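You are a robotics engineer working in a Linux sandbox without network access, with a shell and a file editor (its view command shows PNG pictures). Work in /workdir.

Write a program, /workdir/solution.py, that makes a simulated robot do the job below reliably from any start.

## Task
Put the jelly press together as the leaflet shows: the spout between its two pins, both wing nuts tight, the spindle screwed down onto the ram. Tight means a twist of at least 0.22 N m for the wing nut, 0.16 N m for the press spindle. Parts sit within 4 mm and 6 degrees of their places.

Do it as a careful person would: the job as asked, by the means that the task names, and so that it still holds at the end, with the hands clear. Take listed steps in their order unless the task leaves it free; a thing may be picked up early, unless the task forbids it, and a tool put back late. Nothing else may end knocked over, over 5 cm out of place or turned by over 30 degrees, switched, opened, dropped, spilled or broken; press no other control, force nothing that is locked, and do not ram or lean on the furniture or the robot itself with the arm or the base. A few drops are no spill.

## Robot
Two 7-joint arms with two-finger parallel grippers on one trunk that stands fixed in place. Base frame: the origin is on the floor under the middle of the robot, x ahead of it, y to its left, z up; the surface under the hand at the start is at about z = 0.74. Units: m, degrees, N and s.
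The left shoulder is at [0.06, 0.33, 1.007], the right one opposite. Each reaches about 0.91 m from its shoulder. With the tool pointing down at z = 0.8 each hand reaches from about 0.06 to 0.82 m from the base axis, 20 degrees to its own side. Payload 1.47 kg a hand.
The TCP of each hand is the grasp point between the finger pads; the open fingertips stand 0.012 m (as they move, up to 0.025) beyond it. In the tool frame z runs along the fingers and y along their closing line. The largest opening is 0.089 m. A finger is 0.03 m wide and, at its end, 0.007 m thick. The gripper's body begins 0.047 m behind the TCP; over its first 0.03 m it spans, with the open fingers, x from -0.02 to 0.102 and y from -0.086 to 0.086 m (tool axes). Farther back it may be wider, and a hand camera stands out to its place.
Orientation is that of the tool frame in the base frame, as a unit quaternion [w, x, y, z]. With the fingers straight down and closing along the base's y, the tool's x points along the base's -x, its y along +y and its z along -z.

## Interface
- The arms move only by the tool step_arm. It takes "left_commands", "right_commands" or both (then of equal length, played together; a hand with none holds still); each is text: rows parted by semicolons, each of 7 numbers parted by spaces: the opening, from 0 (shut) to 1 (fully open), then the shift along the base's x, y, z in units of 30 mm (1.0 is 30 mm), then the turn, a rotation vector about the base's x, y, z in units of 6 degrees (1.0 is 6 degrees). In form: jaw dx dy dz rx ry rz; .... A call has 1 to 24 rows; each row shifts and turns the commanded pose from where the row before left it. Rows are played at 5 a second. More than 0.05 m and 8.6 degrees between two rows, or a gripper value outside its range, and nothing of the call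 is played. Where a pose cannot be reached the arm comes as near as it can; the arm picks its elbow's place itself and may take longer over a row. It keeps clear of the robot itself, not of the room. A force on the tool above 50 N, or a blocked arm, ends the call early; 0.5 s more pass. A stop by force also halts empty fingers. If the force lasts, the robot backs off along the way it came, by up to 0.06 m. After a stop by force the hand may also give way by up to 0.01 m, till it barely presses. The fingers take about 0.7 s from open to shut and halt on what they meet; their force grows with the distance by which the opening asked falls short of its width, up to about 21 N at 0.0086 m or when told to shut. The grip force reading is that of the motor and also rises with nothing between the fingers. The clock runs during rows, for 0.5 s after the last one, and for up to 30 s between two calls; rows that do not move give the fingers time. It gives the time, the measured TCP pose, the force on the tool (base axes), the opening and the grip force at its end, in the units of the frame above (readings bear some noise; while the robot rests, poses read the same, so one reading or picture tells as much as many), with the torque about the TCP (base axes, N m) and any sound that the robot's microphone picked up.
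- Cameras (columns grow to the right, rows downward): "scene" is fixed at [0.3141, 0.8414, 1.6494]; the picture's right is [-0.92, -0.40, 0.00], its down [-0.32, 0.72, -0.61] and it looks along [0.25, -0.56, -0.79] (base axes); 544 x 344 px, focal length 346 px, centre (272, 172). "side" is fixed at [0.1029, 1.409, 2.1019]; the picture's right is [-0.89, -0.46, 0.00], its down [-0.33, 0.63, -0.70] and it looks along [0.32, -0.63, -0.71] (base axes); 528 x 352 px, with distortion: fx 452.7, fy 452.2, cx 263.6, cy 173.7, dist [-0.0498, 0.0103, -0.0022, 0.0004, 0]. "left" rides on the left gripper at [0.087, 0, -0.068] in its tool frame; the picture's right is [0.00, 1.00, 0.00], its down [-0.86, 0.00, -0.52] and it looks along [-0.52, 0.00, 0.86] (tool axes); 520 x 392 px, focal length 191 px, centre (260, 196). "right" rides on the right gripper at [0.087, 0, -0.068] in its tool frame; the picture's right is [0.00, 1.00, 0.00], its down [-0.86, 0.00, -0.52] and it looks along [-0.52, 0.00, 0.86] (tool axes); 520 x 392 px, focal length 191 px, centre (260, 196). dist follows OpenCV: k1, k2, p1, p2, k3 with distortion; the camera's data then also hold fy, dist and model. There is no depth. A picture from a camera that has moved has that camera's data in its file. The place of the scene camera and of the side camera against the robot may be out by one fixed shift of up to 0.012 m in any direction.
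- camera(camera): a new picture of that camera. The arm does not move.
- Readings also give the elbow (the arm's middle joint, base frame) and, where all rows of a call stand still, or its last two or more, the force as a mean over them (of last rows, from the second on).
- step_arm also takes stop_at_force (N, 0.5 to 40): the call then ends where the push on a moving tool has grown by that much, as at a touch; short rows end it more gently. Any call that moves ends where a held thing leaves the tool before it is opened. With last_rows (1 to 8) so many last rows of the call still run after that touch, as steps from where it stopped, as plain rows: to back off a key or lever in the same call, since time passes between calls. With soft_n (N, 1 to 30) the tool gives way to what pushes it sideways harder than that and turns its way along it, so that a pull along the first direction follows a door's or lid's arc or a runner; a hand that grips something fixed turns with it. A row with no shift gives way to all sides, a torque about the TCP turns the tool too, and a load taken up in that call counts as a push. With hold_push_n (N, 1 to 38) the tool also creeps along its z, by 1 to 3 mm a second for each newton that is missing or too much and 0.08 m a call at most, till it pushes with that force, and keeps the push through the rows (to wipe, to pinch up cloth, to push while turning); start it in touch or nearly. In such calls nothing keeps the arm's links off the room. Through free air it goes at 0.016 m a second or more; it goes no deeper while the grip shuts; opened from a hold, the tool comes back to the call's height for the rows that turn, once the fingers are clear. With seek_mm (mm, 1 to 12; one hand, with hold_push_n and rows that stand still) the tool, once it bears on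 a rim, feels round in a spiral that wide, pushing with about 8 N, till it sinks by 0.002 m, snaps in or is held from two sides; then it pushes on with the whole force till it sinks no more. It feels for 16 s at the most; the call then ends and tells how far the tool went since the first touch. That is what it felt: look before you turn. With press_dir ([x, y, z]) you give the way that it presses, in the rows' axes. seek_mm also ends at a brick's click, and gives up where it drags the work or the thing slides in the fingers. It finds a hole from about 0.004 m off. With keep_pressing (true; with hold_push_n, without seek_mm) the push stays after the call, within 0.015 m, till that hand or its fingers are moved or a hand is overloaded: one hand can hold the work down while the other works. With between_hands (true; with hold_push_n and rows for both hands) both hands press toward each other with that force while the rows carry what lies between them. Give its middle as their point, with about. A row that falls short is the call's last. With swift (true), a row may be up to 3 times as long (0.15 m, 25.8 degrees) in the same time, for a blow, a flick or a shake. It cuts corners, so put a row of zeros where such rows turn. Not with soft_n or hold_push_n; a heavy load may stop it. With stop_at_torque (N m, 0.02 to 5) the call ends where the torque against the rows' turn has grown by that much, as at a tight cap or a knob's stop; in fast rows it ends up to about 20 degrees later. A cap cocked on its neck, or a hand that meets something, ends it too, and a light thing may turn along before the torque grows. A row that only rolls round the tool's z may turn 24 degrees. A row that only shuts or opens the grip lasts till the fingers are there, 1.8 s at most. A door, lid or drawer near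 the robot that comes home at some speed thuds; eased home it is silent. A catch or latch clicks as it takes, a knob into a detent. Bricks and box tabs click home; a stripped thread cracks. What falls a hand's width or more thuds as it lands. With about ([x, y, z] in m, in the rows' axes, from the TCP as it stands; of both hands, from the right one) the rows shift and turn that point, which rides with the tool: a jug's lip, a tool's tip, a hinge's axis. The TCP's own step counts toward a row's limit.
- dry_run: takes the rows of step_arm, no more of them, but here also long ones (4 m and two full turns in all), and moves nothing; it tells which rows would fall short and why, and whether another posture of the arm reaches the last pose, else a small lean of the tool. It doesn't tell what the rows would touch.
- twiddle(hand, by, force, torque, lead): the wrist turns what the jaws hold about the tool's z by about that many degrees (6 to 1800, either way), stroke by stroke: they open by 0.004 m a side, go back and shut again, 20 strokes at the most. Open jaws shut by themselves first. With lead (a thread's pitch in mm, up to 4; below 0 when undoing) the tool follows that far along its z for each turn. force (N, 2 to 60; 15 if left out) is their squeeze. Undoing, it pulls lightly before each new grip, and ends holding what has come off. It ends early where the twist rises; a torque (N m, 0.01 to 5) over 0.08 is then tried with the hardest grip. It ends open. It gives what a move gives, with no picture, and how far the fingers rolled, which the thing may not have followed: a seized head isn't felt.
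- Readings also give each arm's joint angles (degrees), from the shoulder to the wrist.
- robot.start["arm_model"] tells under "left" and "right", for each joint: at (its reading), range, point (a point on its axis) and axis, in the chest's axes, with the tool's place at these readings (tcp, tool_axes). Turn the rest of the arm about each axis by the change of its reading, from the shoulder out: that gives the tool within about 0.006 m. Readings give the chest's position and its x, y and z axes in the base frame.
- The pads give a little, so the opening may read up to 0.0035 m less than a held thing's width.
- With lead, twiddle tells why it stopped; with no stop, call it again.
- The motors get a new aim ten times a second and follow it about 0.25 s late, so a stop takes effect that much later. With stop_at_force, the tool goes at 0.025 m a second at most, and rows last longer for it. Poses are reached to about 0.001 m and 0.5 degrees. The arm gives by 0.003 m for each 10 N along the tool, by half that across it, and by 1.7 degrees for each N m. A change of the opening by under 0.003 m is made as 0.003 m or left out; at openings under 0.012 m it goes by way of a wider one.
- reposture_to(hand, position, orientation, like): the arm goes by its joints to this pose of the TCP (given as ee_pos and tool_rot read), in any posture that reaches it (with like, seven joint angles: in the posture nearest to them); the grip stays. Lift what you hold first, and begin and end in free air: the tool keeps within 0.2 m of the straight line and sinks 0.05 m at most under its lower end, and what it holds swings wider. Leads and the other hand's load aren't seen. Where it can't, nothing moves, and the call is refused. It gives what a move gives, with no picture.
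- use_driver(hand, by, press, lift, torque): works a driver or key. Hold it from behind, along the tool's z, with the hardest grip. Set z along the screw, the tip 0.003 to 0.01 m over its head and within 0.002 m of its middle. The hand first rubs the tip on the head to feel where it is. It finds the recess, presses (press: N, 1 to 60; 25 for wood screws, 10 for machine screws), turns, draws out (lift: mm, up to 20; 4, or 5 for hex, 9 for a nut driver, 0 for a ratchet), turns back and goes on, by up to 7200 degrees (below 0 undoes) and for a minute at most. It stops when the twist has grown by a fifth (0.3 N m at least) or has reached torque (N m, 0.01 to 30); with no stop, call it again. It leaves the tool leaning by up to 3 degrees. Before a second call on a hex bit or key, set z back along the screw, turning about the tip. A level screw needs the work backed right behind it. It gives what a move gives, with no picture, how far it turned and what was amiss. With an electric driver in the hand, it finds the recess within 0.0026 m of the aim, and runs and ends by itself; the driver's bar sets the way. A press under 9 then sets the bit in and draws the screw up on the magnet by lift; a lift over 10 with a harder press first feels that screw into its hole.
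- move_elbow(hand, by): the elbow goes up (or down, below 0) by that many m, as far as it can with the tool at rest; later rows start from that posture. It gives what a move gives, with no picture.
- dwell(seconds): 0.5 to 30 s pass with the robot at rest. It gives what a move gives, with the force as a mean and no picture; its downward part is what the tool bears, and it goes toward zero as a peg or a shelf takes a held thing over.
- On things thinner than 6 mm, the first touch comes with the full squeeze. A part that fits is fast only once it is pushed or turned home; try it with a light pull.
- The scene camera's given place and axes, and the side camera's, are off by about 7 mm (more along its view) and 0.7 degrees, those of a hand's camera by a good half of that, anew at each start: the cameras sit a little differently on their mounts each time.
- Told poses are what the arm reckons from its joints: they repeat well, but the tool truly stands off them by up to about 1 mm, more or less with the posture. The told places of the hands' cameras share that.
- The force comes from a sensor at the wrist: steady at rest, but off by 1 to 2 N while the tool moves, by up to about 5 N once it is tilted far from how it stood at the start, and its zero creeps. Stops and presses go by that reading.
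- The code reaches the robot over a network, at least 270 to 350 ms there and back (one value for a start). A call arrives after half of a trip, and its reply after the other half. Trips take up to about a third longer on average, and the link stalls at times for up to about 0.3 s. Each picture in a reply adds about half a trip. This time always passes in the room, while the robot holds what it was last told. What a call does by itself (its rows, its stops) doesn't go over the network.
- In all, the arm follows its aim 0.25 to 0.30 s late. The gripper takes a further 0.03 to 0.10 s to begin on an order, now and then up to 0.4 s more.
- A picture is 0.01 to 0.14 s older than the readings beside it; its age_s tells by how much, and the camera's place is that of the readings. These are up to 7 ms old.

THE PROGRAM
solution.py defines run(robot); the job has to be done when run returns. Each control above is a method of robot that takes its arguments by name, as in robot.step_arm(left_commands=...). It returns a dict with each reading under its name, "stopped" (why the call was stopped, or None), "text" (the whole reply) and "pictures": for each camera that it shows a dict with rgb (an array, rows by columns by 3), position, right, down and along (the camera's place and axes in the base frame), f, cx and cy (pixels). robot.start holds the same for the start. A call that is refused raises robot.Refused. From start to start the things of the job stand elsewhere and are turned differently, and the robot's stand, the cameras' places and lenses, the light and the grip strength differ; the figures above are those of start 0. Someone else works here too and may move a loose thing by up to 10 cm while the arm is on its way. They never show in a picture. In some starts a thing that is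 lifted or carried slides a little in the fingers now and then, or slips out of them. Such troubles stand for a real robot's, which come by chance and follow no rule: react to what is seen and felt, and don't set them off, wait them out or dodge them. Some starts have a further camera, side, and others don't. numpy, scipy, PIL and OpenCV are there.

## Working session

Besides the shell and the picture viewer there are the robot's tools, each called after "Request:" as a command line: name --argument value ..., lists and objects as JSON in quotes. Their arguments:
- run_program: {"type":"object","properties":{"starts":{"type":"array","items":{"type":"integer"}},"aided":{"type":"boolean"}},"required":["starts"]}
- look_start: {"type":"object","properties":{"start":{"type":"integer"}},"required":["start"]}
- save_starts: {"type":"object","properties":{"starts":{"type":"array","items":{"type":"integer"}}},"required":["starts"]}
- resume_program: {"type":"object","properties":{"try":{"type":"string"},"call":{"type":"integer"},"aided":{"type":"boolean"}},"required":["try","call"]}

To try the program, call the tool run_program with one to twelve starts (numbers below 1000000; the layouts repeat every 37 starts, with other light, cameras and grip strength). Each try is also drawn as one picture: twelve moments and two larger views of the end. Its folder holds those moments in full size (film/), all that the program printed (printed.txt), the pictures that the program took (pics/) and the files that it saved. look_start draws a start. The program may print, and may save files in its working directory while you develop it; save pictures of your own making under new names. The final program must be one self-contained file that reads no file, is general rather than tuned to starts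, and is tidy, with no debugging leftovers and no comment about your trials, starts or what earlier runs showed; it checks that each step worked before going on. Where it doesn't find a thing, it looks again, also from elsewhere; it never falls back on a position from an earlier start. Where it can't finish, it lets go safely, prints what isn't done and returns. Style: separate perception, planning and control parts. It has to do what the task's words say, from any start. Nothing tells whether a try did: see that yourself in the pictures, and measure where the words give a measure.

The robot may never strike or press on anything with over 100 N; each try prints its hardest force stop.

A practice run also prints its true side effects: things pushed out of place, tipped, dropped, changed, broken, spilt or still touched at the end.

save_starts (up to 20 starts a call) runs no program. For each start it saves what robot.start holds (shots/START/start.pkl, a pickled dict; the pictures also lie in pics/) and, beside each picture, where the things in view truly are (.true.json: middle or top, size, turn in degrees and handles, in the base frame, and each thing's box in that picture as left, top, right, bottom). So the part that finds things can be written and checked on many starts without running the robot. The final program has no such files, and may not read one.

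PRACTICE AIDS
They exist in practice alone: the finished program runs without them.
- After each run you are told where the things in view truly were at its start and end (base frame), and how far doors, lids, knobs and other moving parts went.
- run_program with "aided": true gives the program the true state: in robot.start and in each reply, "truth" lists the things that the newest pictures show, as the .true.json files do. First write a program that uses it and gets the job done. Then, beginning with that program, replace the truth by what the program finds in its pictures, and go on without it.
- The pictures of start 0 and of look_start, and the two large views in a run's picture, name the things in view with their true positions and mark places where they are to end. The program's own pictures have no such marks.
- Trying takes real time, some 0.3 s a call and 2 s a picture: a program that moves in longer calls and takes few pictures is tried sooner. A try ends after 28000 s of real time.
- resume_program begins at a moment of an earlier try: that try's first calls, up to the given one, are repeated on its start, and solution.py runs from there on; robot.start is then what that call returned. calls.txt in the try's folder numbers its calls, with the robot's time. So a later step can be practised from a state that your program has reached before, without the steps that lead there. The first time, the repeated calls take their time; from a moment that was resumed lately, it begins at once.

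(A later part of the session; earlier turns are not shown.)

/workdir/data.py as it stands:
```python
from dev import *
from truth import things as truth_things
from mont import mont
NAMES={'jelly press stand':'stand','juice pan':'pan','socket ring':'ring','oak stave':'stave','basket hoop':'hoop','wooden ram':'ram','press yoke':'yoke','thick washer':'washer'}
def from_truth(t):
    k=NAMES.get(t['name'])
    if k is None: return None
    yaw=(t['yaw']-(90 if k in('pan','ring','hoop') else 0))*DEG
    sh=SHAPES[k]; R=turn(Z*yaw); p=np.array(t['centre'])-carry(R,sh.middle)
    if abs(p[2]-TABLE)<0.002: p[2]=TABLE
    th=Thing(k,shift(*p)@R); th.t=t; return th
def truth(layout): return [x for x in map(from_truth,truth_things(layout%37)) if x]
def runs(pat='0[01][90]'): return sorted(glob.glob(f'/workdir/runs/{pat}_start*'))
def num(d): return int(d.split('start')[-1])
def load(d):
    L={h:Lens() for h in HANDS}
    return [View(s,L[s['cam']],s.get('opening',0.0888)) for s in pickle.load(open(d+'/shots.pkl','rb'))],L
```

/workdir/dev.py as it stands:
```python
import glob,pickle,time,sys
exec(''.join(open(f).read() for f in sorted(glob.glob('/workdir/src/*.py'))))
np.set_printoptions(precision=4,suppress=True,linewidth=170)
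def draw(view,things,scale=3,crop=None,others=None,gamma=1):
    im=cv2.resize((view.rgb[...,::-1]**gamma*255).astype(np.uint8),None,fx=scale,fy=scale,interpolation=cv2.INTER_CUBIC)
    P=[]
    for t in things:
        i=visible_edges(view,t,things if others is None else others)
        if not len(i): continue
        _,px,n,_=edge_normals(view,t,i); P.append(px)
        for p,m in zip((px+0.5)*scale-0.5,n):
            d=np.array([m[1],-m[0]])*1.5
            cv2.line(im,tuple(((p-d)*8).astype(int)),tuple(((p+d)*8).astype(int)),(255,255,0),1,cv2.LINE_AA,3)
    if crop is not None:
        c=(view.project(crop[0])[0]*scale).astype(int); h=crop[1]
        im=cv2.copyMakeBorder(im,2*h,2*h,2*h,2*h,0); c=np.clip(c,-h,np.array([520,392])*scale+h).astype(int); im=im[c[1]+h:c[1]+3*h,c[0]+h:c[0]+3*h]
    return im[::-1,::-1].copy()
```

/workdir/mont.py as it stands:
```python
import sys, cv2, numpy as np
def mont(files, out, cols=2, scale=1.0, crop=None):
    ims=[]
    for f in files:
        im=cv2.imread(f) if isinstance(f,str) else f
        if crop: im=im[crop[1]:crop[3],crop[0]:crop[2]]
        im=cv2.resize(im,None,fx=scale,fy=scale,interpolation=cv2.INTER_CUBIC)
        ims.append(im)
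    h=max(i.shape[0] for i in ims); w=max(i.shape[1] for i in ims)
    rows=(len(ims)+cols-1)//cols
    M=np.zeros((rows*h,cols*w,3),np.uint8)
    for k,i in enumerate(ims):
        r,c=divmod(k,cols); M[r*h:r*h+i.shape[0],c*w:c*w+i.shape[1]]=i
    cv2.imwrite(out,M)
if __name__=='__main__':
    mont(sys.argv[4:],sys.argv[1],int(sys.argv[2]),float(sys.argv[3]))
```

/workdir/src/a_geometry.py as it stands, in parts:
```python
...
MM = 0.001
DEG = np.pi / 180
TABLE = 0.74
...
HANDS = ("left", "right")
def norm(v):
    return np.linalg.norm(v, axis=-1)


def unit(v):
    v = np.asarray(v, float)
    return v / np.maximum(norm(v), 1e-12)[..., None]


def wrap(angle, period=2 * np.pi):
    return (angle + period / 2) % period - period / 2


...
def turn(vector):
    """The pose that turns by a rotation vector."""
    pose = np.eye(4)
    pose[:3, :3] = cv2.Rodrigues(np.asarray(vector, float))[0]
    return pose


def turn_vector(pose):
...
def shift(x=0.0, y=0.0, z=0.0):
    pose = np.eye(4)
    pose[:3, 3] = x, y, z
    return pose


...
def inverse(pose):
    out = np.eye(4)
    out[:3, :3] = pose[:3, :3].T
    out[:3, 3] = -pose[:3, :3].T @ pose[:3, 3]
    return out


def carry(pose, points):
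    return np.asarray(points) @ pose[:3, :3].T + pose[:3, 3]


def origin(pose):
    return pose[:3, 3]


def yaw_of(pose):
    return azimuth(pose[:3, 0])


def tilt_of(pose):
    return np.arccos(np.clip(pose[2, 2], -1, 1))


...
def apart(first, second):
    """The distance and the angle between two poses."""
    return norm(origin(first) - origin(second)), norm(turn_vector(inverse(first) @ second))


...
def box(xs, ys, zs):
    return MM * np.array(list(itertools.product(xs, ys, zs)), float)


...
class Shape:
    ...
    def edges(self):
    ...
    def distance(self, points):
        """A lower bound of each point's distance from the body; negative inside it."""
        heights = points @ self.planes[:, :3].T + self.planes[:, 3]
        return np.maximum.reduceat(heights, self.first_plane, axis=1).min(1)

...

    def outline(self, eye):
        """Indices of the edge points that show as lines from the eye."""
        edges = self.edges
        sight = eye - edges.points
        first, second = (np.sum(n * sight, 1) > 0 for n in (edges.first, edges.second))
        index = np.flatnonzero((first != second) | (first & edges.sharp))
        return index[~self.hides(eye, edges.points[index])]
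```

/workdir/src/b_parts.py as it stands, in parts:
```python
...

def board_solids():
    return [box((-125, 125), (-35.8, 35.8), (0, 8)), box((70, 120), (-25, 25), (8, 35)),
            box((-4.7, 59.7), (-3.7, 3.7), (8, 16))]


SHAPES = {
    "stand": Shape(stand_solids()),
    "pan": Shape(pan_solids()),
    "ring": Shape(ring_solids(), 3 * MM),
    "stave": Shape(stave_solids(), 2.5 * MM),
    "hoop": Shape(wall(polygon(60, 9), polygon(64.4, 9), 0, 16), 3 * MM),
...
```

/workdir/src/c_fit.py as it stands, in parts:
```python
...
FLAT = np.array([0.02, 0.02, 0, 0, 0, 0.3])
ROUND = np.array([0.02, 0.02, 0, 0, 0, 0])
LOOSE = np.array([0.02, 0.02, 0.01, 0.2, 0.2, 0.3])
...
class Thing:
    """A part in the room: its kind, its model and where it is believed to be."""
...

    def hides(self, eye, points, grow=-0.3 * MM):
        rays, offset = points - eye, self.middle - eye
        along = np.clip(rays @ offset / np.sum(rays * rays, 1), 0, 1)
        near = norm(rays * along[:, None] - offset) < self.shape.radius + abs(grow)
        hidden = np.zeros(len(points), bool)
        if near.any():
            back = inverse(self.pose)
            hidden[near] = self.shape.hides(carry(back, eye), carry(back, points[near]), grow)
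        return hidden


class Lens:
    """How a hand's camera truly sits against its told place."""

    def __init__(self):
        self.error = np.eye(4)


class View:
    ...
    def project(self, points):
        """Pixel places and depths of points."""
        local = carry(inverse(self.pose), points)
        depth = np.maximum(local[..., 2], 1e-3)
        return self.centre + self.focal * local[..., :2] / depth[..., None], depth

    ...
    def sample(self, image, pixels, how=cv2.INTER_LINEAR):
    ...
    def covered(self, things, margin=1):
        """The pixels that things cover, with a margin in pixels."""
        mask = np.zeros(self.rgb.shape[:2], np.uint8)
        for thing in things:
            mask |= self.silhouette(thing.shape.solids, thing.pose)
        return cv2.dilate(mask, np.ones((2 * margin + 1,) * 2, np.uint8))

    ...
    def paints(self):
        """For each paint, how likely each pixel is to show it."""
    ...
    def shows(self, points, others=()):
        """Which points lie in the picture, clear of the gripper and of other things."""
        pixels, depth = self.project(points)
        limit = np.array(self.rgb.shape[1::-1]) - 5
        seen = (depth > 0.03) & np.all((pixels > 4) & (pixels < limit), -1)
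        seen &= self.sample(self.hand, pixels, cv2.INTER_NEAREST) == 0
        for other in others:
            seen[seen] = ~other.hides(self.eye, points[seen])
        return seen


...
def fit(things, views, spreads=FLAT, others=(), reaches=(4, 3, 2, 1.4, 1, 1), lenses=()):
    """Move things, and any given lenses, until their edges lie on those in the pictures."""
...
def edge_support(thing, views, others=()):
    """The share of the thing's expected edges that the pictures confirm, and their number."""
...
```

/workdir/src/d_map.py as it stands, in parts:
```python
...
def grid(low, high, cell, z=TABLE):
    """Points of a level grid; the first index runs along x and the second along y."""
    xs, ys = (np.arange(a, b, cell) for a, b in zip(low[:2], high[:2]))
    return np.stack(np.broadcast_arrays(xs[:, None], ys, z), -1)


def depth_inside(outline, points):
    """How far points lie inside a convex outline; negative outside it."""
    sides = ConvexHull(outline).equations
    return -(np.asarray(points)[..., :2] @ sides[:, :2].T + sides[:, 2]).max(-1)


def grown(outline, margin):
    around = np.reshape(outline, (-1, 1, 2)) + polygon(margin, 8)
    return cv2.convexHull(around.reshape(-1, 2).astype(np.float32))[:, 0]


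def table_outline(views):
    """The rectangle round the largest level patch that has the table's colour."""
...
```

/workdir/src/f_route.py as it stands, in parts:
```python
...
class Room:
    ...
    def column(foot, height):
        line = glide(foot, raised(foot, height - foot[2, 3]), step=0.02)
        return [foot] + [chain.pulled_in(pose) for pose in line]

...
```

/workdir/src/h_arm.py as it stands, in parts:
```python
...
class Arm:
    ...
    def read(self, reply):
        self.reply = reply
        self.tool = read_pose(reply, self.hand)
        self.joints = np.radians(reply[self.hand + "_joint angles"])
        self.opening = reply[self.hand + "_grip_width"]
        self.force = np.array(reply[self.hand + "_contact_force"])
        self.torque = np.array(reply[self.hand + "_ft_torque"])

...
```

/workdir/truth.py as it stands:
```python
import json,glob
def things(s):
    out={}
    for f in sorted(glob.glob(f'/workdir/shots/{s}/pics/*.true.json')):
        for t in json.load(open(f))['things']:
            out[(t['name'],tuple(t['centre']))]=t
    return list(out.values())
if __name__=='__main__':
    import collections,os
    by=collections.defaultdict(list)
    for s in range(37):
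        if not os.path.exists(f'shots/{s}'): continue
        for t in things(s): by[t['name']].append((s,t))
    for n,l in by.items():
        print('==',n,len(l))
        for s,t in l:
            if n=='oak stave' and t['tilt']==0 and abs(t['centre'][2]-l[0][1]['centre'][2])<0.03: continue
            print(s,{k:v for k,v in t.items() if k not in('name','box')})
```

```bash
cd /workdir && export OMP_NUM_THREADS=1 OPENBLAS_NUM_THREADS=1 && python - <<'E'
import re
p='src/a_geometry.py'; s=open(p).read()
old=s[s.index('    def hides(self, eye, points, grow=-0.3 * MM):'):s.index('    def outline(self, eye):')]
new='''    def entry(self, starts, ends, grow=-0.3 * MM):
        """The share of each way, from start to end, after which it enters the body; else 1."""
        planes = self.planes.astype(np.float32)
        start = (starts @ planes[:, :3].T + planes[:, 3] - grow).astype(np.float32)
        rate = (ends - starts).astype(np.float32) @ planes[:, :3].T
        crossing = -start / np.where(np.abs(rate) < 1e-9, 1e-9, rate)
        enter = np.maximum.reduceat(np.where(rate <= -1e-9, crossing, 0), self.first_plane, axis=1)
        leave = np.minimum.reduceat(np.where(rate > -1e-9, crossing, 1), self.first_plane, axis=1)
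        return np.where(np.maximum(enter, 0) < np.minimum(leave, 1), enter, 1).min(1).clip(0)

'''
s=s.replace(old,new).replace('index[~self.hides(eye, edges.points[index])]','index[self.entry(eye, edges.points[index]) == 1]')
open(p,'w').write(s)
p='src/c_fit.py'; s=open(p).read()
old=s[s.index('    def hides(self, eye, points, grow'):s.index('class Lens:')]
new='''    def entry(self, starts, ends, grow=-0.3 * MM):
        """The share of each way, from start to end, after which it enters the thing; else 1."""
        starts = np.broadcast_to(starts, ends.shape)
        ways, offsets = ends - starts, self.middle - starts
        along = np.clip(np.sum(ways * offsets, 1) / np.sum(ways * ways, 1), 0, 1)
        near = norm(ways * along[:, None] - offsets) < self.shape.radius + abs(grow)
        shares = np.ones(len(ends))
        if near.any():
            back = inverse(self.pose)
            shares[near] = self.shape.entry(carry(back, starts[near]), carry(back, ends[near]), grow)
        return shares


def ground_under(things, points, top=TABLE + 0.06):
    """The height of what lies under each point, from a given height down."""
    ends = points * (1, 1, 0) + TABLE * Z
    shares = [thing.entry(ends + (top - TABLE) * Z, ends, 0) for thing in things]
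    return top + (TABLE - top) * np.min([np.ones(len(points))] + shares, 0)


'''
s=s.replace(old,new).replace('seen[seen] = ~other.hides(self.eye, points[seen])','seen[seen] = other.entry(self.eye, points[seen]) == 1')
open(p,'w').write(s)
p='src/b_parts.py'; s=open(p).read()
old=s[s.index('def board_solids():'):s.index('SHAPES = {')]
new='''def board_solids():
    block = [box((70, 88.5), (-25, 25), (8, 35)), box((101.5, 120), (-25, 25), (8, 35)),
             box((88.5, 101.5), (6.5, 25), (8, 35)), box((88.5, 101.5), (-25, -6.5), (8, 35)),
             box((88.5, 101.5), (-6.5, 6.5), (8, 11))]
    return block + [box((-125, 125), (-35.8, 35.8), (0, 8)), box((-4.7, 59.7), (-3.7, 3.7), (8, 16))]


'''
s=s.replace(old,new); open(p,'w').write(s)
E
cat > src/e_search.py <<'E'


# =============================================================================================
# Perception: searching for parts
# =============================================================================================

# How many there are of a kind; its paints; how many turns about its z leave it the same (0 if it
# is round); how it can lie besides standing; and the least merit at which it is believed.
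Kind = namedtuple("Kind", "count paints symmetry lying least")
KINDS = {
    "stand": Kind(1, ("green",), 1, (), 0.2),
    "yoke": Kind(1, ("green",), 2, (), 0.25),
    "ring": Kind(1, ("grey", "black"), 9, (), 0.25),
    "rack": Kind(1, ("walnut",), 2, (), 0.25),
    "board": Kind(1, ("walnut",), 1, (), 0.25),
    "hoop": Kind(1, ("red",), 9, (), 0.25),
    "pan": Kind(1, ("white",), 1, (), 0.1),
    "stave": Kind(9, ("oak",), 2, (X * 90 * DEG, Y * 90 * DEG), 0.32),
    "ram": Kind(1, ("walnut", "oak"), 0, (X * 109 * -DEG,), 0.25),
    "spindle": Kind(1, ("black", "grey"), 6, (X * 72.5 * DEG,), 0.2),
    "washer": Kind(2, ("white", "grey"), 0, (), 0.42),
    "nut": Kind(2, ("oak", "white"), 2, (X * 102 * DEG,), 0.3),
}


def resting(shape, vector):
    """The pose in which a turned body rests on z = 0 with its middle over the origin."""
    pose = turn(vector)
    x, y, _ = carry(pose, shape.middle)
    return shift(-x, -y, -carry(pose, shape.corners)[:, 2].min()) @ pose if norm(vector) else pose


def painted(view, kind):
    return sum(view.paints[name] for name in KINDS[kind].paints)


def best_views(views, point, count):
    showing = [view for view in views if view.shows(point + 0.02 * np.array([X, Y, -X, -Y])).any()]
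    return sorted(showing, key=lambda view: norm(view.eye - point))[:count]


def evidence(views, images, masks, cells, levels, cell):
    """For a stack of level grids, the mean over the views of what they show at each cell."""
    sums = np.zeros((levels, *cells.shape[:2], 2), np.float32)
    for view, image, mask in zip(views, images, masks):
        pair = np.dstack([image, np.ones_like(image)]) * (mask == 0)[..., None]
        weight = (view.project(cells)[1] > 0.05) * (0.4 / norm(cells - view.eye)) ** 2
        weight = np.repeat(weight[..., None], 2, -1).astype(np.float32)
        lens = np.array([[view.focal, 0, view.centre[0]], [0, view.focal, view.centre[1]],
                         [0, 0, 1]]) @ view.pose[:3, :3].T
        for level in range(levels):
            plane = np.c_[cell * Y, cell * X, cells[0, 0] + level * cell * Z - view.eye]
            sums[level] += weight * cv2.warpPerspective(
                pair, lens @ plane, cells.shape[1::-1],
                flags=cv2.INTER_LINEAR | cv2.WARP_INVERSE_MAP)
    return sums[..., 0] / (sums[..., 1] + 0.3)


@lru_cache(maxsize=None)
def probes_of(kind, cell):
    """Points just inside a model's edges, which count for it, and just outside, which don't."""
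    shape = SHAPES[kind]
    outward = unit(shape.edges.first + shape.edges.second)
    inner, outer = (shape.edges.points + k * outward for k in (-0.6 * cell, 1.6 * cell))
    inner, outer = inner[shape.distance(inner) < 0.3 * MM], outer[shape.distance(outer) > cell]
    count = int(np.clip(shape.radius / MM * 1.5, 50, 200))
    inner, outer = (p[np.linspace(0, len(p) - 1, count).astype(int)] for p in (inner, outer))
    return np.vstack([inner, outer]), np.repeat([1, -0.7], count).astype(np.float32) / count


def likely_poses(kind, views, known, region):
    """Poses within a convex region at which the kind's paints fill its model, best first."""
    shape, (count, paints, symmetry, lying, _) = SHAPES[kind], KINDS[kind]
    cell = 4 * MM if shape.radius > 0.03 else 2.5 * MM
    cells = grid(region.min(0) - shape.radius - 0.04, region.max(0) + shape.radius + 0.04, cell)
    alike = [thing for thing in known if set(paints) & set(KINDS[thing.kind].paints)]
    top = min(0.04 + (2 * shape.radius if lying else shape.high[2]), 0.11)
    volume = evidence(views, [painted(view, kind) for view in views],
                      [view.covered(alike) | view.hand for view in views],
                      cells, int(top / cell) + 2, cell)
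    inside = depth_inside(region, cells) > 0
    nearest = ndimage.distance_transform_edt((volume.max(0) < 0.35) | ~inside) * cell
    hollow = max(shape.distance(shape.middle[None])[0], 0)
    middles = np.argwhere(inside & (nearest < hollow + 3 * cell))
    if not len(middles):
        return []
    feet = cells[tuple(middles.T)]
    feet[:, 2] = ground_under(known, feet)
    probes, weights = probes_of(kind, cell)
    strides = np.array(volume.strides)[[1, 2, 0]] // volume.itemsize
    starts = np.c_[middles, np.round((feet[:, 2] - TABLE) / cell)].astype(int) @ strides
    found = []
    for vector in (np.zeros(3), *lying):
        period = 2 * np.pi / (1 if norm(vector) else symmetry or np.inf)
        steps = max(1, int(np.ceil(period / min(20 * DEG, 1.6 * cell / shape.radius))))
        for k in range(steps):
            pose = turn(Z * period * k / steps) @ resting(shape, vector)
            spots = np.round(carry(pose, probes) / cell).astype(int)
            spots[:, 2] = np.clip(spots[:, 2], 0, len(volume) - 1)
            scores = volume.take(starts[:, None] + spots @ strides, mode="clip") @ weights
            for _ in range(count + 3):
                i = scores.argmax()
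                if scores[i] < 0.08:
                    break
                found.append((scores[i], shift(*feet[i]) @ pose))
                scores[np.abs(middles - middles[i]).max(1) * cell < 0.016] = 0
    return [pose for _, pose in sorted(found, key=lambda pair: -pair[0])]


def paint_share(thing, views, others):
    """The share of the thing's expected surface that shows its paints."""
    faces, normals = (column[:300] for column in thing.shape.faces)
    points, normals = carry(thing.pose, faces), normals @ thing.pose[:3, :3].T
    marks = [np.zeros(3)]
    for view in views:
        front = points[np.sum(unit(view.eye - points) * normals, 1) > 0.3]
        shown = front[view.shows(front, [other for other in others if other is not thing])]
        marks.append(view.sample(painted(view, thing.kind), view.project(shown)[0]))
    return np.concatenate(marks).mean()


def merit(thing, views, others):
    return edge_support(thing, views, others)[0] * np.sqrt(paint_share(thing, views, others))


def freedom(thing):
    """How a loose thing may be moved in a fit."""
    if tilt_of(thing.pose) > 5 * DEG:
        return LOOSE
    spread = FLAT if KINDS[thing.kind].symmetry else ROUND
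    return spread + (0, 0, 0.002 * (thing.pose[2, 3] > TABLE + MM), 0, 0, 0)


def overlap(first, second):
    if norm(first.middle - second.middle) > first.shape.radius + second.shape.radius:
        return False
    points = carry(inverse(second.pose) @ first.pose, first.shape.faces.points[:60])
    return np.mean(second.shape.distance(points) < 1.5 * MM) > 0.25


def search(kind, views, known, region, wanted):
    """The likeliest further things of a kind, each fitted to the pictures, with their merits."""
    shape, found = SHAPES[kind], []
    poses = likely_poses(kind, views, known, region)
    distinct = (9 if KINDS[kind].symmetry == 9 else 25) * DEG
    while poses and len(found) < wanted + 4:
        middle = carry(poses[0], shape.middle)
        near = [norm(carry(pose, shape.middle) - middle) < 0.02 for pose in poses]
        rivals = []
        for pose in itertools.compress(poses, near):
            if len(rivals) < 4 and all(apart(pose, other.pose)[1] > distinct for other in rivals):
                rivals.append(Thing(kind, pose))
        close = best_views(views, middle, 6)
        others = known + [thing for thing, value in found if value > KINDS[kind].least]
        for thing in rivals:
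            fit([thing], close, freedom(thing), others, (4, 2.8, 2, 1.4, 1, 1))
        merits = [merit(thing, close, others) for thing in rivals]
        best = rivals[np.argmax(merits)]
        poses = [pose for pose, gone in zip(poses, near)
                 if not gone and not overlap(Thing(kind, pose), best)]
        found.append((best, max(merits) * (not any(overlap(best, o) for o in others if o.kind == kind))))
        if sum(value > 1.4 * KINDS[kind].least for _, value in found) >= wanted:
            break
    return sorted(found, key=lambda pair: -pair[1])
E
cat > t7.py <<'E'
from data import *
out={}
for d in runs():
    if len(sys.argv)>1 and str(num(d)) not in sys.argv[1:]: continue
    V,L=load(d); o=grown(table_outline(V),0.02); T=truth(num(d)); K=[]; txt=[]; t00=time.time()
    for kind in('stand','yoke','ring','rack'): K+=[t for t,m in search(kind,V,K,o,1)[:1]]
    fit(K,V,lenses=list(L.values())); K=[]
    for kind in KINDS:
        if kind=='stave': fit(K,V,[freedom(t) for t in K],lenses=list(L.values()),reaches=(2,1.4,1))
        t0=time.time(); n=KINDS[kind].count
        R=search(kind,V,K,o,n); K+=[t for t,m in R[:n]]
        def err(t):
            c=[x for x in T if x.kind==kind]
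            if not c or kind=='washer': return ''
            x=min(c,key=lambda x:norm(x.middle-t.middle)); sy=KINDS[kind].symmetry
            e=norm(x.middle-t.middle)*1e3; a=wrap(yaw_of(t.pose)-yaw_of(x.pose),2*np.pi/sy)/DEG if sy and x.t['tilt']==0 else 0
            return '!(%.0f,%.0f)'%(e,a) if e>3 or abs(a)>3.5 else ''
        txt.append('%s %s|%s'%(kind[:3],' '.join('%.0f'%(m*100)+err(t)+('L%.0f'%(tilt_of(t.pose)/DEG) if tilt_of(t.pose)>.1 else '') for t,m in R[:n]),'%.0f'%(R[n][1]*100) if len(R)>n else '')+(' %.1fs'%(time.time()-t0) if time.time()-t0>3 else ''))
    print(num(d),' '.join(txt),'%.0fs'%(time.time()-t00)); pickle.dump(({h:l.error for h,l in L.items()},[(t.kind,t.pose) for t in K]),open(d+'/found.pkl','wb'))
    sys.stdout.flush()
E
(python t7.py 111 125 113 114 117 119 123 > a.log &  python t7.py 126 134 137 142 143 145 147 > b.log; wait; cat a.log b.log)
```

```text
111 sta 54!(10,180)| 3.8s yok 53!(9,0)| rin 72| rac 66| boa 53| hoo 57!(4,0)| pan 62| sta 70 70 69 68 66 65 63 63 58| 3.2s ram 67| spi 71| was 80 76| nut 62L103 37L100|36 3.6s 29s
125 sta 31!(10,8)| 4.6s yok 60| rin 39!(2,7)| rac 64| boa 49| hoo 42!(4,1)| pan 47| sta 55 55 53 51 51 50 50 49 46| 3.4s ram 11!(21,0)L111|11 spi 63| was 74 63| nut 33L92 31L99|27 5.4s 38s
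113 sta 34!(10,-6)| yok 27!(23,1)|19 rin 44!(6,1)| rac 46| boa 50| hoo 33!(4,-8)| pan 46| sta 58 52!(2,-4) 50 49 48 48 45 42!(2,6) 40!(0,7)|14 3.6s ram 42!(6,0)| spi 38L79| was 67 62| nut 34L107 33|32 3.6s 29s
114 sta 30!(11,-177)| 3.3s yok 36!(6,-0)| rin 33!(1,6)| rac 41| boa 43| hoo 27!(4,1)| pan 39!(3,0)| sta 52 48 47 39!(1,-10) 39!(5,-25) 38 35!(4,11) 35 33|22 3.9s ram 44| spi 56| was 66 54|38 nut 33L99 30L100|30 3.6s 29s
117 sta 37!(10,8)| 3.8s yok 66| rin 73!(5,0)| rac 56| boa 40| hoo 52!(5,-0)| pan 64| sta 61 56 53 52 48L90 47 46 42 36!(1,6)|18 3.9s ram 15!(32,0)|14 spi 34L82|16 was 67 66| nut 38L92 38L89|37 3.7s 31s
119 sta 35!(11,4)| 3.2s yok 45!(9,0)| rin 46!(4,6)| rac 50| boa 27|15 hoo 34!(9,3)| pan 50| sta 52 52!(3,-1) 49!(5,4) 47!(4,6) 47!(4,0)L89 46!(4,1) 42!(3,2) 42!(4,11) 41!(4,-11)|13 3.9s ram 58| spi 40L83| was 57 32|26 nut 35 35L99|33 3.7s 30s
123 sta 30!(10,172)| 3.5s yok 66| rin 63| rac 55| boa 44| hoo 39!(4,-0)| pan 51| sta 60 56 56 55 55 51 51 47 44|13 4.0s ram 49!(4,0)| spi 61| was 73 67| nut 34L96 32L85|32 3.2s 29s
126 sta 24!(10,3)|5 4.2s yok 25!(7,-0)|7 rin 25!(5,-5)| rac 54| boa 60| hoo 37| pan 13!(534,65)|12 4.0s sta 63 62 60 60 50 42!(2,-9) 41!(1,-7) 39!(5,-3) 35!(6,-3)|18 3.6s ram 11!(21,0)L109|11 spi 42L81| was 80 77|0 nut 27L95 15L100|15 3.9s 35s
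134 sta 37!(10,5)| 3.0s yok 66| rin 68!(5,0)| rac 60| boa 37| hoo 50!(4,-1)| pan 54| sta 72L90 67 67 67 67 61 60 58 56| ram 12!(31,0)|12 spi 45L77| was 76 35|32 nut 36L85 34L105|32 3.7s 28s
137 sta 23!(10,-177)|5 3.5s yok 34|6 rin 31| rac 48| boa 48| hoo 38!(4,-0)| pan 25!(8,-2)| sta 47 47 46L89 46 44!(1,-6) 36!(2,-8) 35!(3,-2) 35!(4,-0) 31|21 3.9s ram 12!(20,0)L109|11 spi 16L73|15 was 66 63| nut 28L94 24L102|24 3.5s 30s
142 sta 28!(11,7)| 3.4s yok 41!(5,0)| rin 41!(3,5)| rac 54| boa 38| hoo 31!(3,2)| pan 32!(5,0)| sta 52 52!(4,1) 50!(3,-6) 48!(4,-3) 47!(3,-0) 47 46!(4,-2) 45!(4,0) 43!(3,-2)|18 4.0s ram 54!(3,0)| spi 55| was 60 56|42 nut 36L98 32|30 3.7s 30s
143 sta 37!(10,8)| 3.4s yok 57!(9,0)| rin 74!(5,-0)| rac 68| boa 56| hoo 54!(4,1)| pan 66| sta 72 71 70 69 65 65 63 58 56L80| ram 66| spi 44L77| was 77 36|31 nut 44 42|34 3.7s 27s
145 sta 38!(10,-8)| 3.6s yok 52!(8,0)| rin 38!(2,-18)| rac 70| boa 57| hoo 55| pan 41| sta 67 67 67L88 66 66 63 63 62 58| 3.1s ram 15!(32,0)|12 spi 52L86| was 78 78| nut 38L79 36L78|34 3.7s 28s
147 sta 36!(10,6)| 3.3s yok 51!(10,-0)| rin 54!(3,3)| rac 53| boa 34|13 hoo 42| pan 63| sta 64!(3,0)L90 63 61 58 58 55 49!(1,-6) 44 23!(28,0)L89|22 3.9s ram 16!(32,0)|13 spi 45L81| was 75 31|31 nut 33L101 31L93|30 3.6s 31s
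```

```bash
cd /workdir && export OMP_NUM_THREADS=1 OPENBLAS_NUM_THREADS=1 && cat >> data.py <<'E'
def rd(n): return [d for d in runs() if num(d)==n][0]
def found(n):
    d=rd(n); V,L=load(d); E,K=pickle.load(open(d+'/found.pkl','rb'))
    for h in L: L[h].error=E[h]
    return V,L,[Thing(k,p) for k,p in K]
E
cat > t12.py <<'E'
from data import *
ims=[]
for n in (117,134,145,147,125,137):
    V,L,K=found(n); t=[x for x in truth(n) if x.kind=='ram'][0]; print(n,t.t)
    for v in best_views(V,t.middle,2): ims.append(draw(v,[k for k in K if k.kind=='ram'],3,(t.middle,150)))
mont(ims,'v/a.png',6,1)
E
python t12.py
```

```text
117 {'name': 'wooden ram', 'centre': [0.682, 0.696, 0.788], 'size': [0.096, 0.096, 0.096], 'yaw': 57.0, 'tilt': 0, 'foot_top_z': [0.74, 0.836]}
134 {'name': 'wooden ram', 'centre': [0.655, 0.572, 0.788], 'size': [0.096, 0.096, 0.096], 'yaw': -11.0, 'tilt': 0, 'foot_top_z': [0.74, 0.836], 'box': [130, 249, 169, 294]}
145 {'name': 'wooden ram', 'centre': [0.69, 0.675, 0.788], 'size': [0.096, 0.096, 0.096], 'yaw': 154.0, 'tilt': 0, 'foot_top_z': [0.74, 0.836], 'box': [233, 38, 247, 68]}
147 {'name': 'wooden ram', 'centre': [0.777, 0.541, 0.788], 'size': [0.096, 0.096, 0.096], 'yaw': 161.0, 'tilt': 0, 'foot_top_z': [0.74, 0.836], 'box': [354, 51, 381, 83]}
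125 {'name': 'wooden ram', 'centre': [0.298, 1.013, 0.788], 'size': [0.096, 0.096, 0.096], 'yaw': -13.0, 'tilt': 0, 'foot_top_z': [0.74, 0.836], 'box': [119, 214, 153, 253]}
137 {'name': 'wooden ram', 'centre': [0.676, 0.656, 0.788], 'size': [0.096, 0.096, 0.096], 'yaw': -157.0, 'tilt': 0, 'foot_top_z': [0.74, 0.836], 'box': [176, 224, 203, 256]}
```

View /workdir/v/a.png

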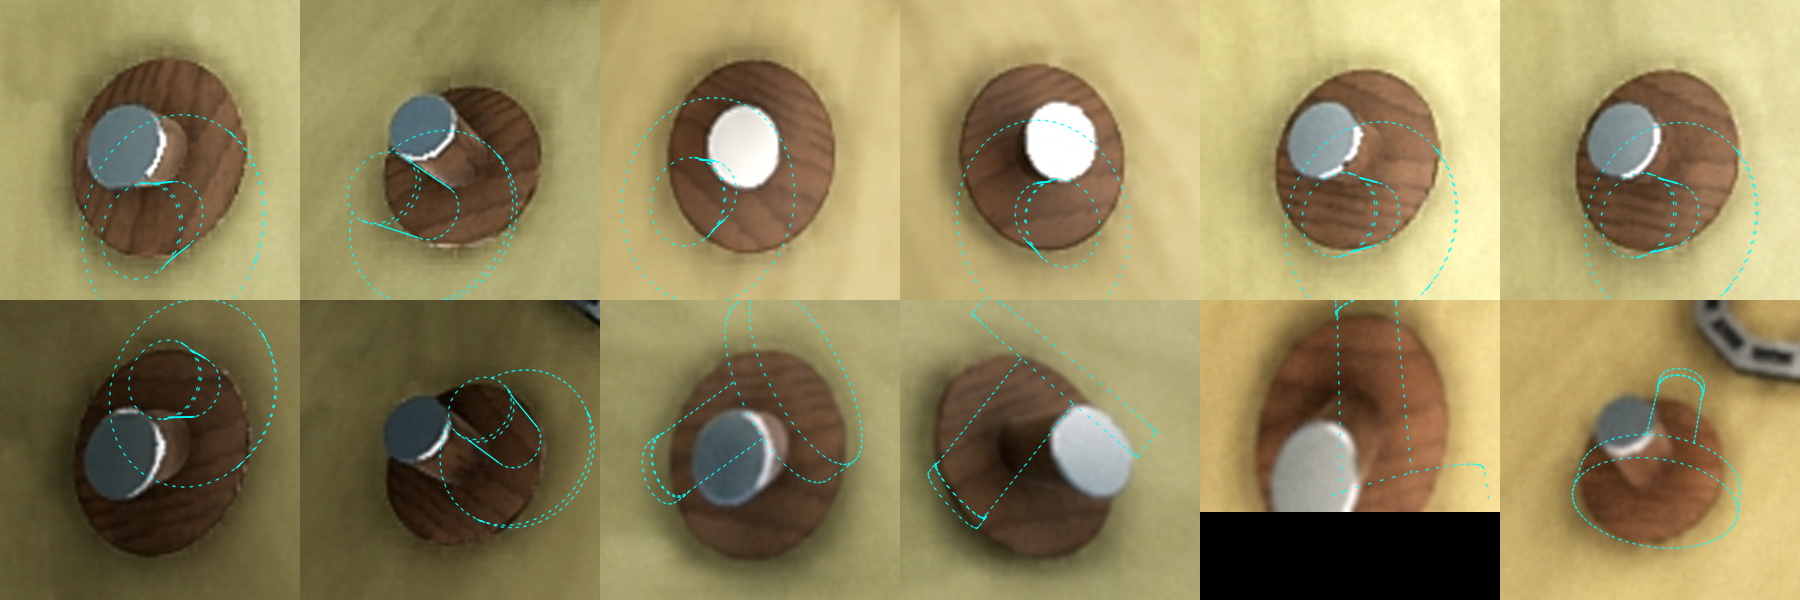

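```bash
cd /workdir && export OMP_NUM_THREADS=1 OPENBLAS_NUM_THREADS=1 && python - <<'E'
p='src/e_search.py'; s=open(p).read()
old=s[s.index('@lru_cache(maxsize=None)\ndef probes_of'):s.index('def likely_poses')]
new='''def probes_of(thing, cell):
    """Points just inside a thing's edges, which count for it, and beside it, which count against."""
    shape = thing.shape
    outward = unit(shape.edges.first + shape.edges.second)
    inner, outer = (shape.edges.points + k * outward for k in (-0.6 * cell, 1.6 * cell))
    inner = carry(thing.pose, inner[shape.distance(inner) < 0.3 * MM])
    outer = carry(thing.pose, outer[shape.distance(outer) > cell])
    outer = outer[thing.entry(outer + 0.2 * Z, outer - 0.2 * Z) == 1]
    count = int(np.clip(shape.radius / MM * 1.5, 50, 200))
    inner, outer = (p[np.linspace(0, len(p) - 1, count).astype(int)] for p in (inner, outer))
    return np.vstack([inner, outer]), np.repeat([1, -0.7], count).astype(np.float32) / count


'''
s=s.replace(old,new)
s=s.replace('''    probes, weights = probes_of(kind, cell)
''','')
s=s.replace('''    for vector in (np.zeros(3), *lying):
        period''','''    for vector in (np.zeros(3), *lying):
        rest = resting(shape, vector)
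        probes, weights = probes_of(Thing(kind, rest), cell)
        period''')
s=s.replace('''            pose = turn(Z * period * k / steps) @ resting(shape, vector)
            spots = np.round(carry(pose, probes) / cell).astype(int)''','''            spin = turn(Z * period * k / steps)
            spots = np.round(carry(spin, probes) / cell).astype(int)''')
s=s.replace("shift(*feet[i]) @ pose))","shift(*feet[i]) @ spin @ rest))")
s=s.replace('''        poses = [pose for pose, gone in zip(poses, near)
                 if not gone and not overlap(Thing(kind, pose), best)]
''','''        poses = [pose for pose, gone in zip(poses, near) if not gone and not
                 (max(merits) > KINDS[kind].least and overlap(Thing(kind, pose), best))]
''')
open(p,'w').write(s)
E
cat > t12.py <<'E'
from data import *
ims=[]
for n in (111,113,114,117,119,123,134,143,145):
    V,L,K=found(n)
    for t in K:
      if t.kind=='nut':
        for v in best_views(V,t.middle,2): ims.append(draw(v,[t],5,(t.middle,100)))
mont(ims,'v/a.png',8,1)
E
python t12.py
```

```text
(no output)
```

View /workdir/v/a.png

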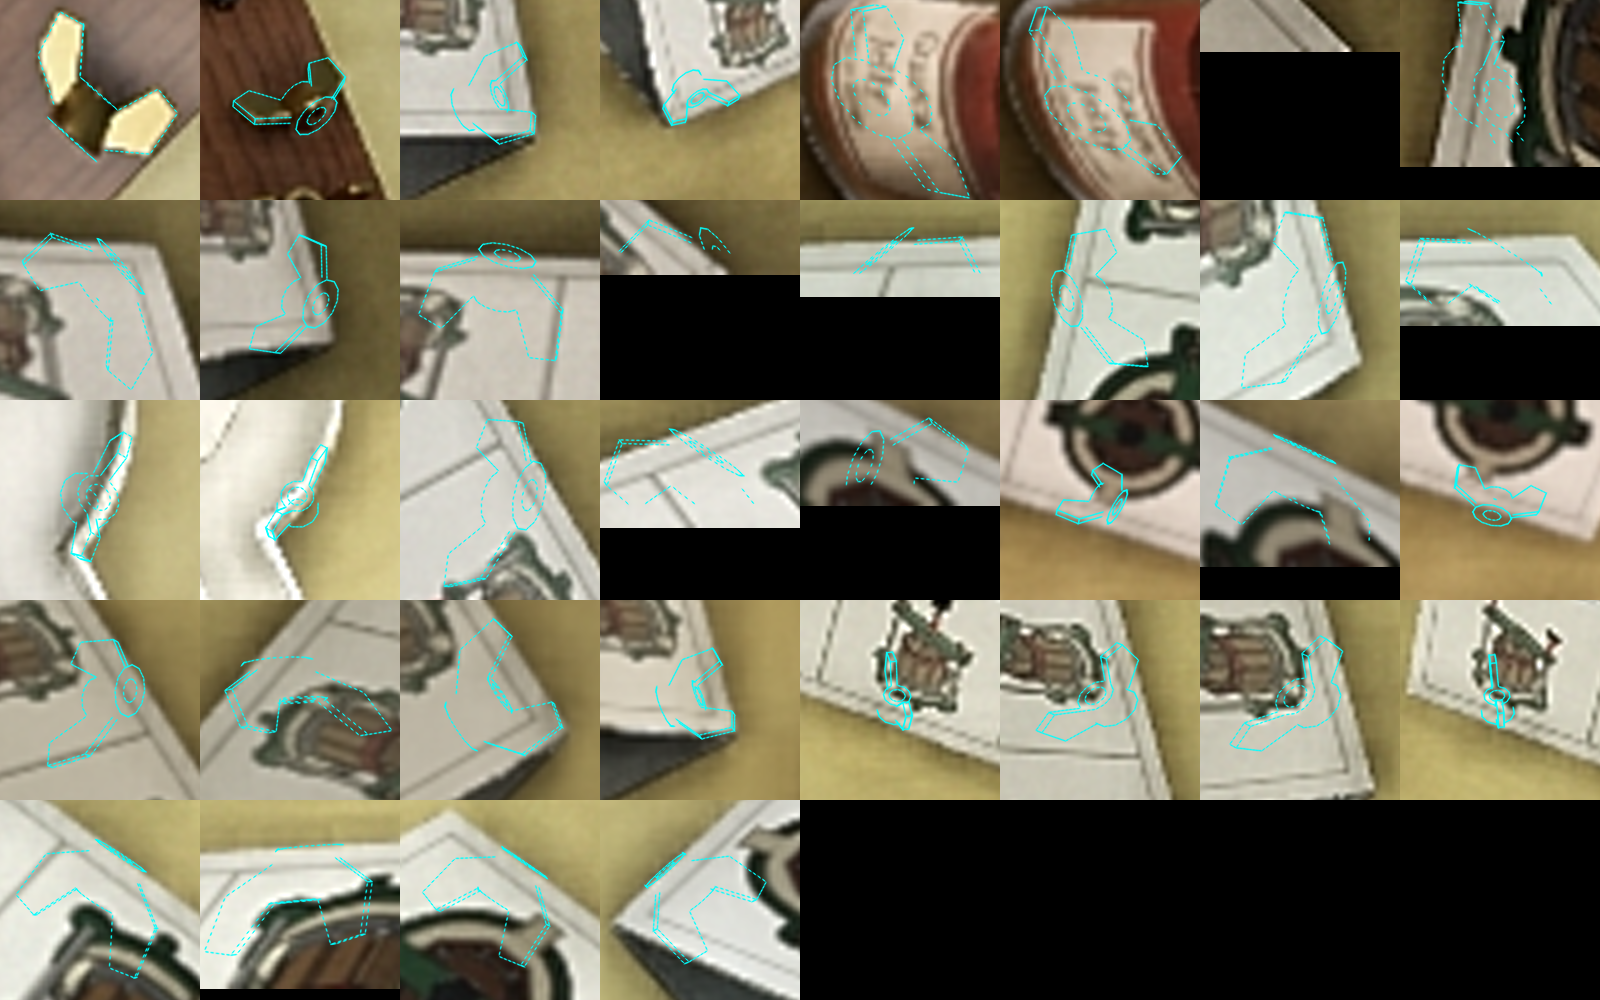

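```bash
cd /workdir && export OMP_NUM_THREADS=1 OPENBLAS_NUM_THREADS=1 && cat t3.py | head -30; cat > t13.py <<'E'
from data import *
F=pickle.load(open('t3.pkl','rb'))
for d in runs():
    if len(sys.argv)>1 and str(num(d)) not in sys.argv[1:]: continue
    V,L=load(d); o=grown(table_outline(V),0.02); K=[]
    ref=F[d][0]
    def rep(): return ' '.join('%.1f/%.2f'%(lambda a:(a[0]*1e3,a[1]/DEG))(apart(L[h].error,ref[h])) for h in HANDS)
    s=[rep()]
    for kind in('stand','yoke','rack','board'): K+=[t for t,m in search(kind,V,K,o,1)[:1]]
    for r in((6,5,4),(4,3,3),(3,2,2),(2,1.4,1),(1,1,1)):
        fit(K,V,lenses=list(L.values()),reaches=r); s.append(rep())
    print(num(d),' | '.join(s),[round(merit(t,best_views(V,t.middle,6),K),2) for t in K],flush=True)
E
(python t13.py 111 125 113 114 117 119 123 > a.log &  python t13.py 126 134 137 142 143 145 147 > b.log; wait; cat a.log b.log)
```

```text
from data import *
out={}
for d in runs():
    V,L=load(d); T=[t for t in truth(num(d)) if t.t['tilt']==0]
    T0=[t.pose.copy() for t in T]; t0=time.time()
    big=[t for t in T if t.kind not in('stave','washer')]
    fit(big,V,others=T,lenses=list(L.values()),reaches=(4,3,2,1.4,1,1))
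    fit([t for t in T if t.kind in('stave','washer')],V,others=T,reaches=(2,1.4,1))
    E=np.array([origin(t.pose)-origin(p) for t,p in zip(T,T0)])[:,:2]*1e3
    print(num(d),len(V),'%.1fs'%(time.time()-t0),'err',E.mean(0).round(1),E.std(0).round(2),[(origin(l.error)*1e3).round(1) for l in L.values()],' '.join('%.2f'%edge_support(t,V,T)[0] for t in T))
    out[d]=({h:l.error for h,l in L.items()},[(t.kind,t.pose) for t in T])
pickle.dump(out,open('t3.pkl','wb'))
111 5.2/0.32 4.0/0.19 | 0.8/0.10 5.8/0.40 | 0.6/0.05 6.6/0.44 | 0.5/0.02 6.7/0.42 | 0.5/0.02 6.6/0.41 | 0.5/0.03 6.6/0.40 [np.float64(0.63), np.float64(0.53), np.float64(0.67), np.float64(0.55)]
125 1.7/0.30 2.4/0.17 | 1.0/0.08 0.7/0.15 | 1.1/0.07 0.1/0.22 | 1.0/0.07 0.3/0.25 | 1.0/0.07 0.6/0.27 | 1.0/0.06 0.8/0.29 [np.float64(0.3), np.float64(0.59), np.float64(0.64), np.float64(0.5)]
113 6.5/0.62 4.4/0.32 | 5.7/0.79 1.1/0.25 | 5.2/0.75 0.6/0.16 | 5.4/0.83 0.9/0.10 | 6.4/0.91 0.8/0.13 | 6.5/0.88 0.9/0.14 [np.float64(0.48), np.float64(0.72), np.float64(0.67), np.float64(0.36)]
114 2.3/0.33 3.3/0.26 | 1.5/0.14 2.0/0.20 | 3.3/0.25 2.9/0.19 | 5.0/0.55 3.6/0.20 | 5.5/0.60 3.5/0.20 | 5.6/0.61 3.4/0.21 [np.float64(0.24), np.float64(0.62), np.float64(0.59), np.float64(0.37)]
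117 4.2/0.31 2.8/0.11 | 1.1/0.11 6.8/0.19 | 0.7/0.05 9.1/0.35 | 0.6/0.04 9.3/0.36 | 0.6/0.04 9.4/0.35 | 0.6/0.04 9.4/0.35 [np.float64(0.6), np.float64(0.65), np.float64(0.63), np.float64(0.52)]
119 4.9/0.39 2.4/0.36 | 5.6/0.50 1.0/0.37 | 5.2/0.39 1.6/0.17 | 5.6/0.24 1.7/0.03 | 5.9/0.21 1.8/0.06 | 5.8/0.20 1.9/0.08 [np.float64(0.39), np.float64(0.69), np.float64(0.65), np.float64(0.38)]
123 4.3/0.37 2.2/0.33 | 1.4/0.12 2.7/0.32 | 2.3/0.12 3.3/0.43 | 2.4/0.12 3.6/0.42 | 2.4/0.13 3.7/0.41 | 2.4/0.14 3.8/0.42 [np.float64(0.31), np.float64(0.67), np.float64(0.59), np.float64(0.38)]
126 5.5/0.37 3.3/0.14 | 3.9/0.42 3.9/0.21 | 3.0/0.57 4.2/0.23 | 3.1/0.61 4.2/0.23 | 3.3/0.64 4.2/0.23 | 3.5/0.67 4.3/0.24 [np.float64(0.4), np.float64(0.46), np.float64(0.65), np.float64(0.65)]
134 6.9/0.24 3.3/0.18 | 4.9/0.24 0.9/0.16 | 0.9/0.17 1.8/0.23 | 1.0/0.13 2.0/0.22 | 1.1/0.13 1.9/0.19 | 1.2/0.13 1.8/0.18 [np.float64(0.63), np.float64(0.7), np.float64(0.67), np.float64(0.56)]
137 4.0/0.20 2.8/0.32 | 4.6/0.37 1.7/0.25 | 6.3/0.56 3.9/0.32 | 6.3/0.58 4.2/0.32 | 6.4/0.58 4.3/0.30 | 6.4/0.58 4.3/0.29 [np.float64(0.19), np.float64(0.48), np.float64(0.59), np.float64(0.53)]
142 1.6/0.48 2.8/0.18 | 1.9/0.16 3.6/0.26 | 3.5/0.05 2.6/0.32 | 3.8/0.06 2.7/0.34 | 3.8/0.06 2.9/0.35 | 3.7/0.06 2.9/0.35 [np.float64(0.37), np.float64(0.72), np.float64(0.68), np.float64(0.39)]
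143 3.9/0.26 1.8/0.35 | 0.8/0.15 2.3/0.27 | 1.4/0.19 3.3/0.38 | 1.4/0.18 3.4/0.39 | 1.5/0.18 3.4/0.38 | 1.5/0.18 3.3/0.37 [np.float64(0.38), np.float64(0.71), np.float64(0.68), np.float64(0.58)]
145 6.2/0.24 2.7/0.46 | 1.3/0.13 1.1/0.14 | 1.4/0.16 1.4/0.17 | 1.2/0.14 1.3/0.16 | 0.9/0.13 1.2/0.14 | 0.8/0.12 1.2/0.14 [np.float64(0.38), np.float64(0.69), np.float64(0.7), np.float64(0.58)]
147 5.8/0.37 2.9/0.12 | 3.1/0.24 5.2/0.71 | 1.4/0.12 6.7/0.76 | 1.3/0.12 7.1/0.76 | 1.2/0.11 7.1/0.76 | 1.1/0.11 7.0/0.76 [np.float64(0.64), np.float64(0.51), np.float64(0.66), np.float64(0.37)]
```

```bash
cd /workdir && export OMP_NUM_THREADS=1 OPENBLAS_NUM_THREADS=1 && cat > t12.py <<'E'
from data import *
F=pickle.load(open('t3.pkl','rb'))
ims=[]
for n in (117,113):
    d=rd(n); V,L=load(d); o=grown(table_outline(V),0.02); K=[]
    for kind in('stand','yoke','rack','board'): K+=[t for t,m in search(kind,V,K,o,1)[:1]]
    print([(t.kind,origin(t.pose),yaw_of(t.pose)/DEG) for t in K])
    fit(K,V,lenses=list(L.values()),reaches=(6,5,4,4,3,3,2,2,1.4,1))
    print([(t.kind,origin(t.pose),yaw_of(t.pose)/DEG) for t in K])
    print([(k,origin(p),yaw_of(p)/DEG) for k,p in F[d][1] if k in('stand','yoke')])
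    for h in HANDS: print(h,origin(L[h].error)*1e3,turn_vector(L[h].error)/DEG,'ref',origin(F[d][0][h])*1e3,turn_vector(F[d][0][h])/DEG)
    h='right' if n==117 else 'left'
    for t in K:
        for v in best_views([v for v in V if v.lens is L[h]],t.middle,1): ims.append(draw(v,K,2.6,(t.middle,230)))
mont(ims,'v/a.png',4,1)
E
python t12.py
```

```text
[('stand', array([0.6149, 0.2497, 0.74  ]), np.float64(94.83639431360638)), ('yoke', array([0.4216, 0.2459, 0.74  ]), np.float64(87.37471178694831)), ('rack', array([0.479 , 0.0163, 0.74  ]), np.float64(2.650998492923014)), ('board', array([ 0.5455, -0.1414,  0.74  ]), np.float64(0.6473300094021355))]
[('stand', array([0.6146, 0.2495, 0.74  ]), np.float64(89.96887510513926)), ('yoke', array([0.4228, 0.2463, 0.74  ]), np.float64(87.29714028618018)), ('rack', array([0.4795, 0.018 , 0.74  ]), np.float64(2.9964482956896976)), ('board', array([ 0.5445, -0.1403,  0.74  ]), np.float64(0.005010055744002845))]
[('stand', array([0.6147, 0.2496, 0.73  ]), np.float64(-90.14777753178564)), ('yoke', array([0.4225, 0.2461, 0.74  ]), np.float64(-92.75165742759152))]
left [-1.6819 -0.8741  4.1606] [-0.186   0.0703  0.2111] ref [-1.9527 -0.8502  3.6161] [-0.2035  0.1063  0.2118]
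right [  0.6941   3.2399 -11.2397] [-0.2289  0.2091 -0.1506] ref [ 1.0503  1.3822 -2.1343] [ 0.0747  0.0491 -0.0557]
[('stand', array([0.6693, 0.2632, 0.74  ]), np.float64(-97.7921564719037)), ('yoke', array([0.5117, 0.2362, 0.74  ]), np.float64(92.3736743280751)), ('rack', array([0.539 , 0.0015, 0.74  ]), np.float64(0.6133913736313971)), ('board', array([ 0.6159, -0.148 ,  0.74  ]), np.float64(-179.62369059493597))]
[('stand', array([0.6697, 0.2635, 0.74  ]), np.float64(-95.28645338714603)), ('yoke', array([0.5096, 0.2344, 0.74  ]), np.float64(91.25305391227383)), ('rack', array([0.536 , 0.0002, 0.74  ]), np.float64(0.01893437474620696)), ('board', array([ 0.6171, -0.1491,  0.74  ]), np.float64(-179.90936219722244))]
[('stand', array([0.6693, 0.2641, 0.73  ]), np.float64(-91.96582260264108)), ('yoke', array([0.5102, 0.2346, 0.74  ]), np.float64(-88.66721208711779))]
left [ 1.5374 -4.3009  4.3215] [ 0.2888 -0.0602 -0.0329] ref [ 3.734  -5.3657 -0.2661] [-0.4386 -0.3298 -0.2948]
right [ 2.8742 -2.8465  2.4411] [-0.0748  0.0072 -0.3595] ref [ 2.3299 -2.5889  2.6346] [-0.0358  0.0636 -0.3163]
```

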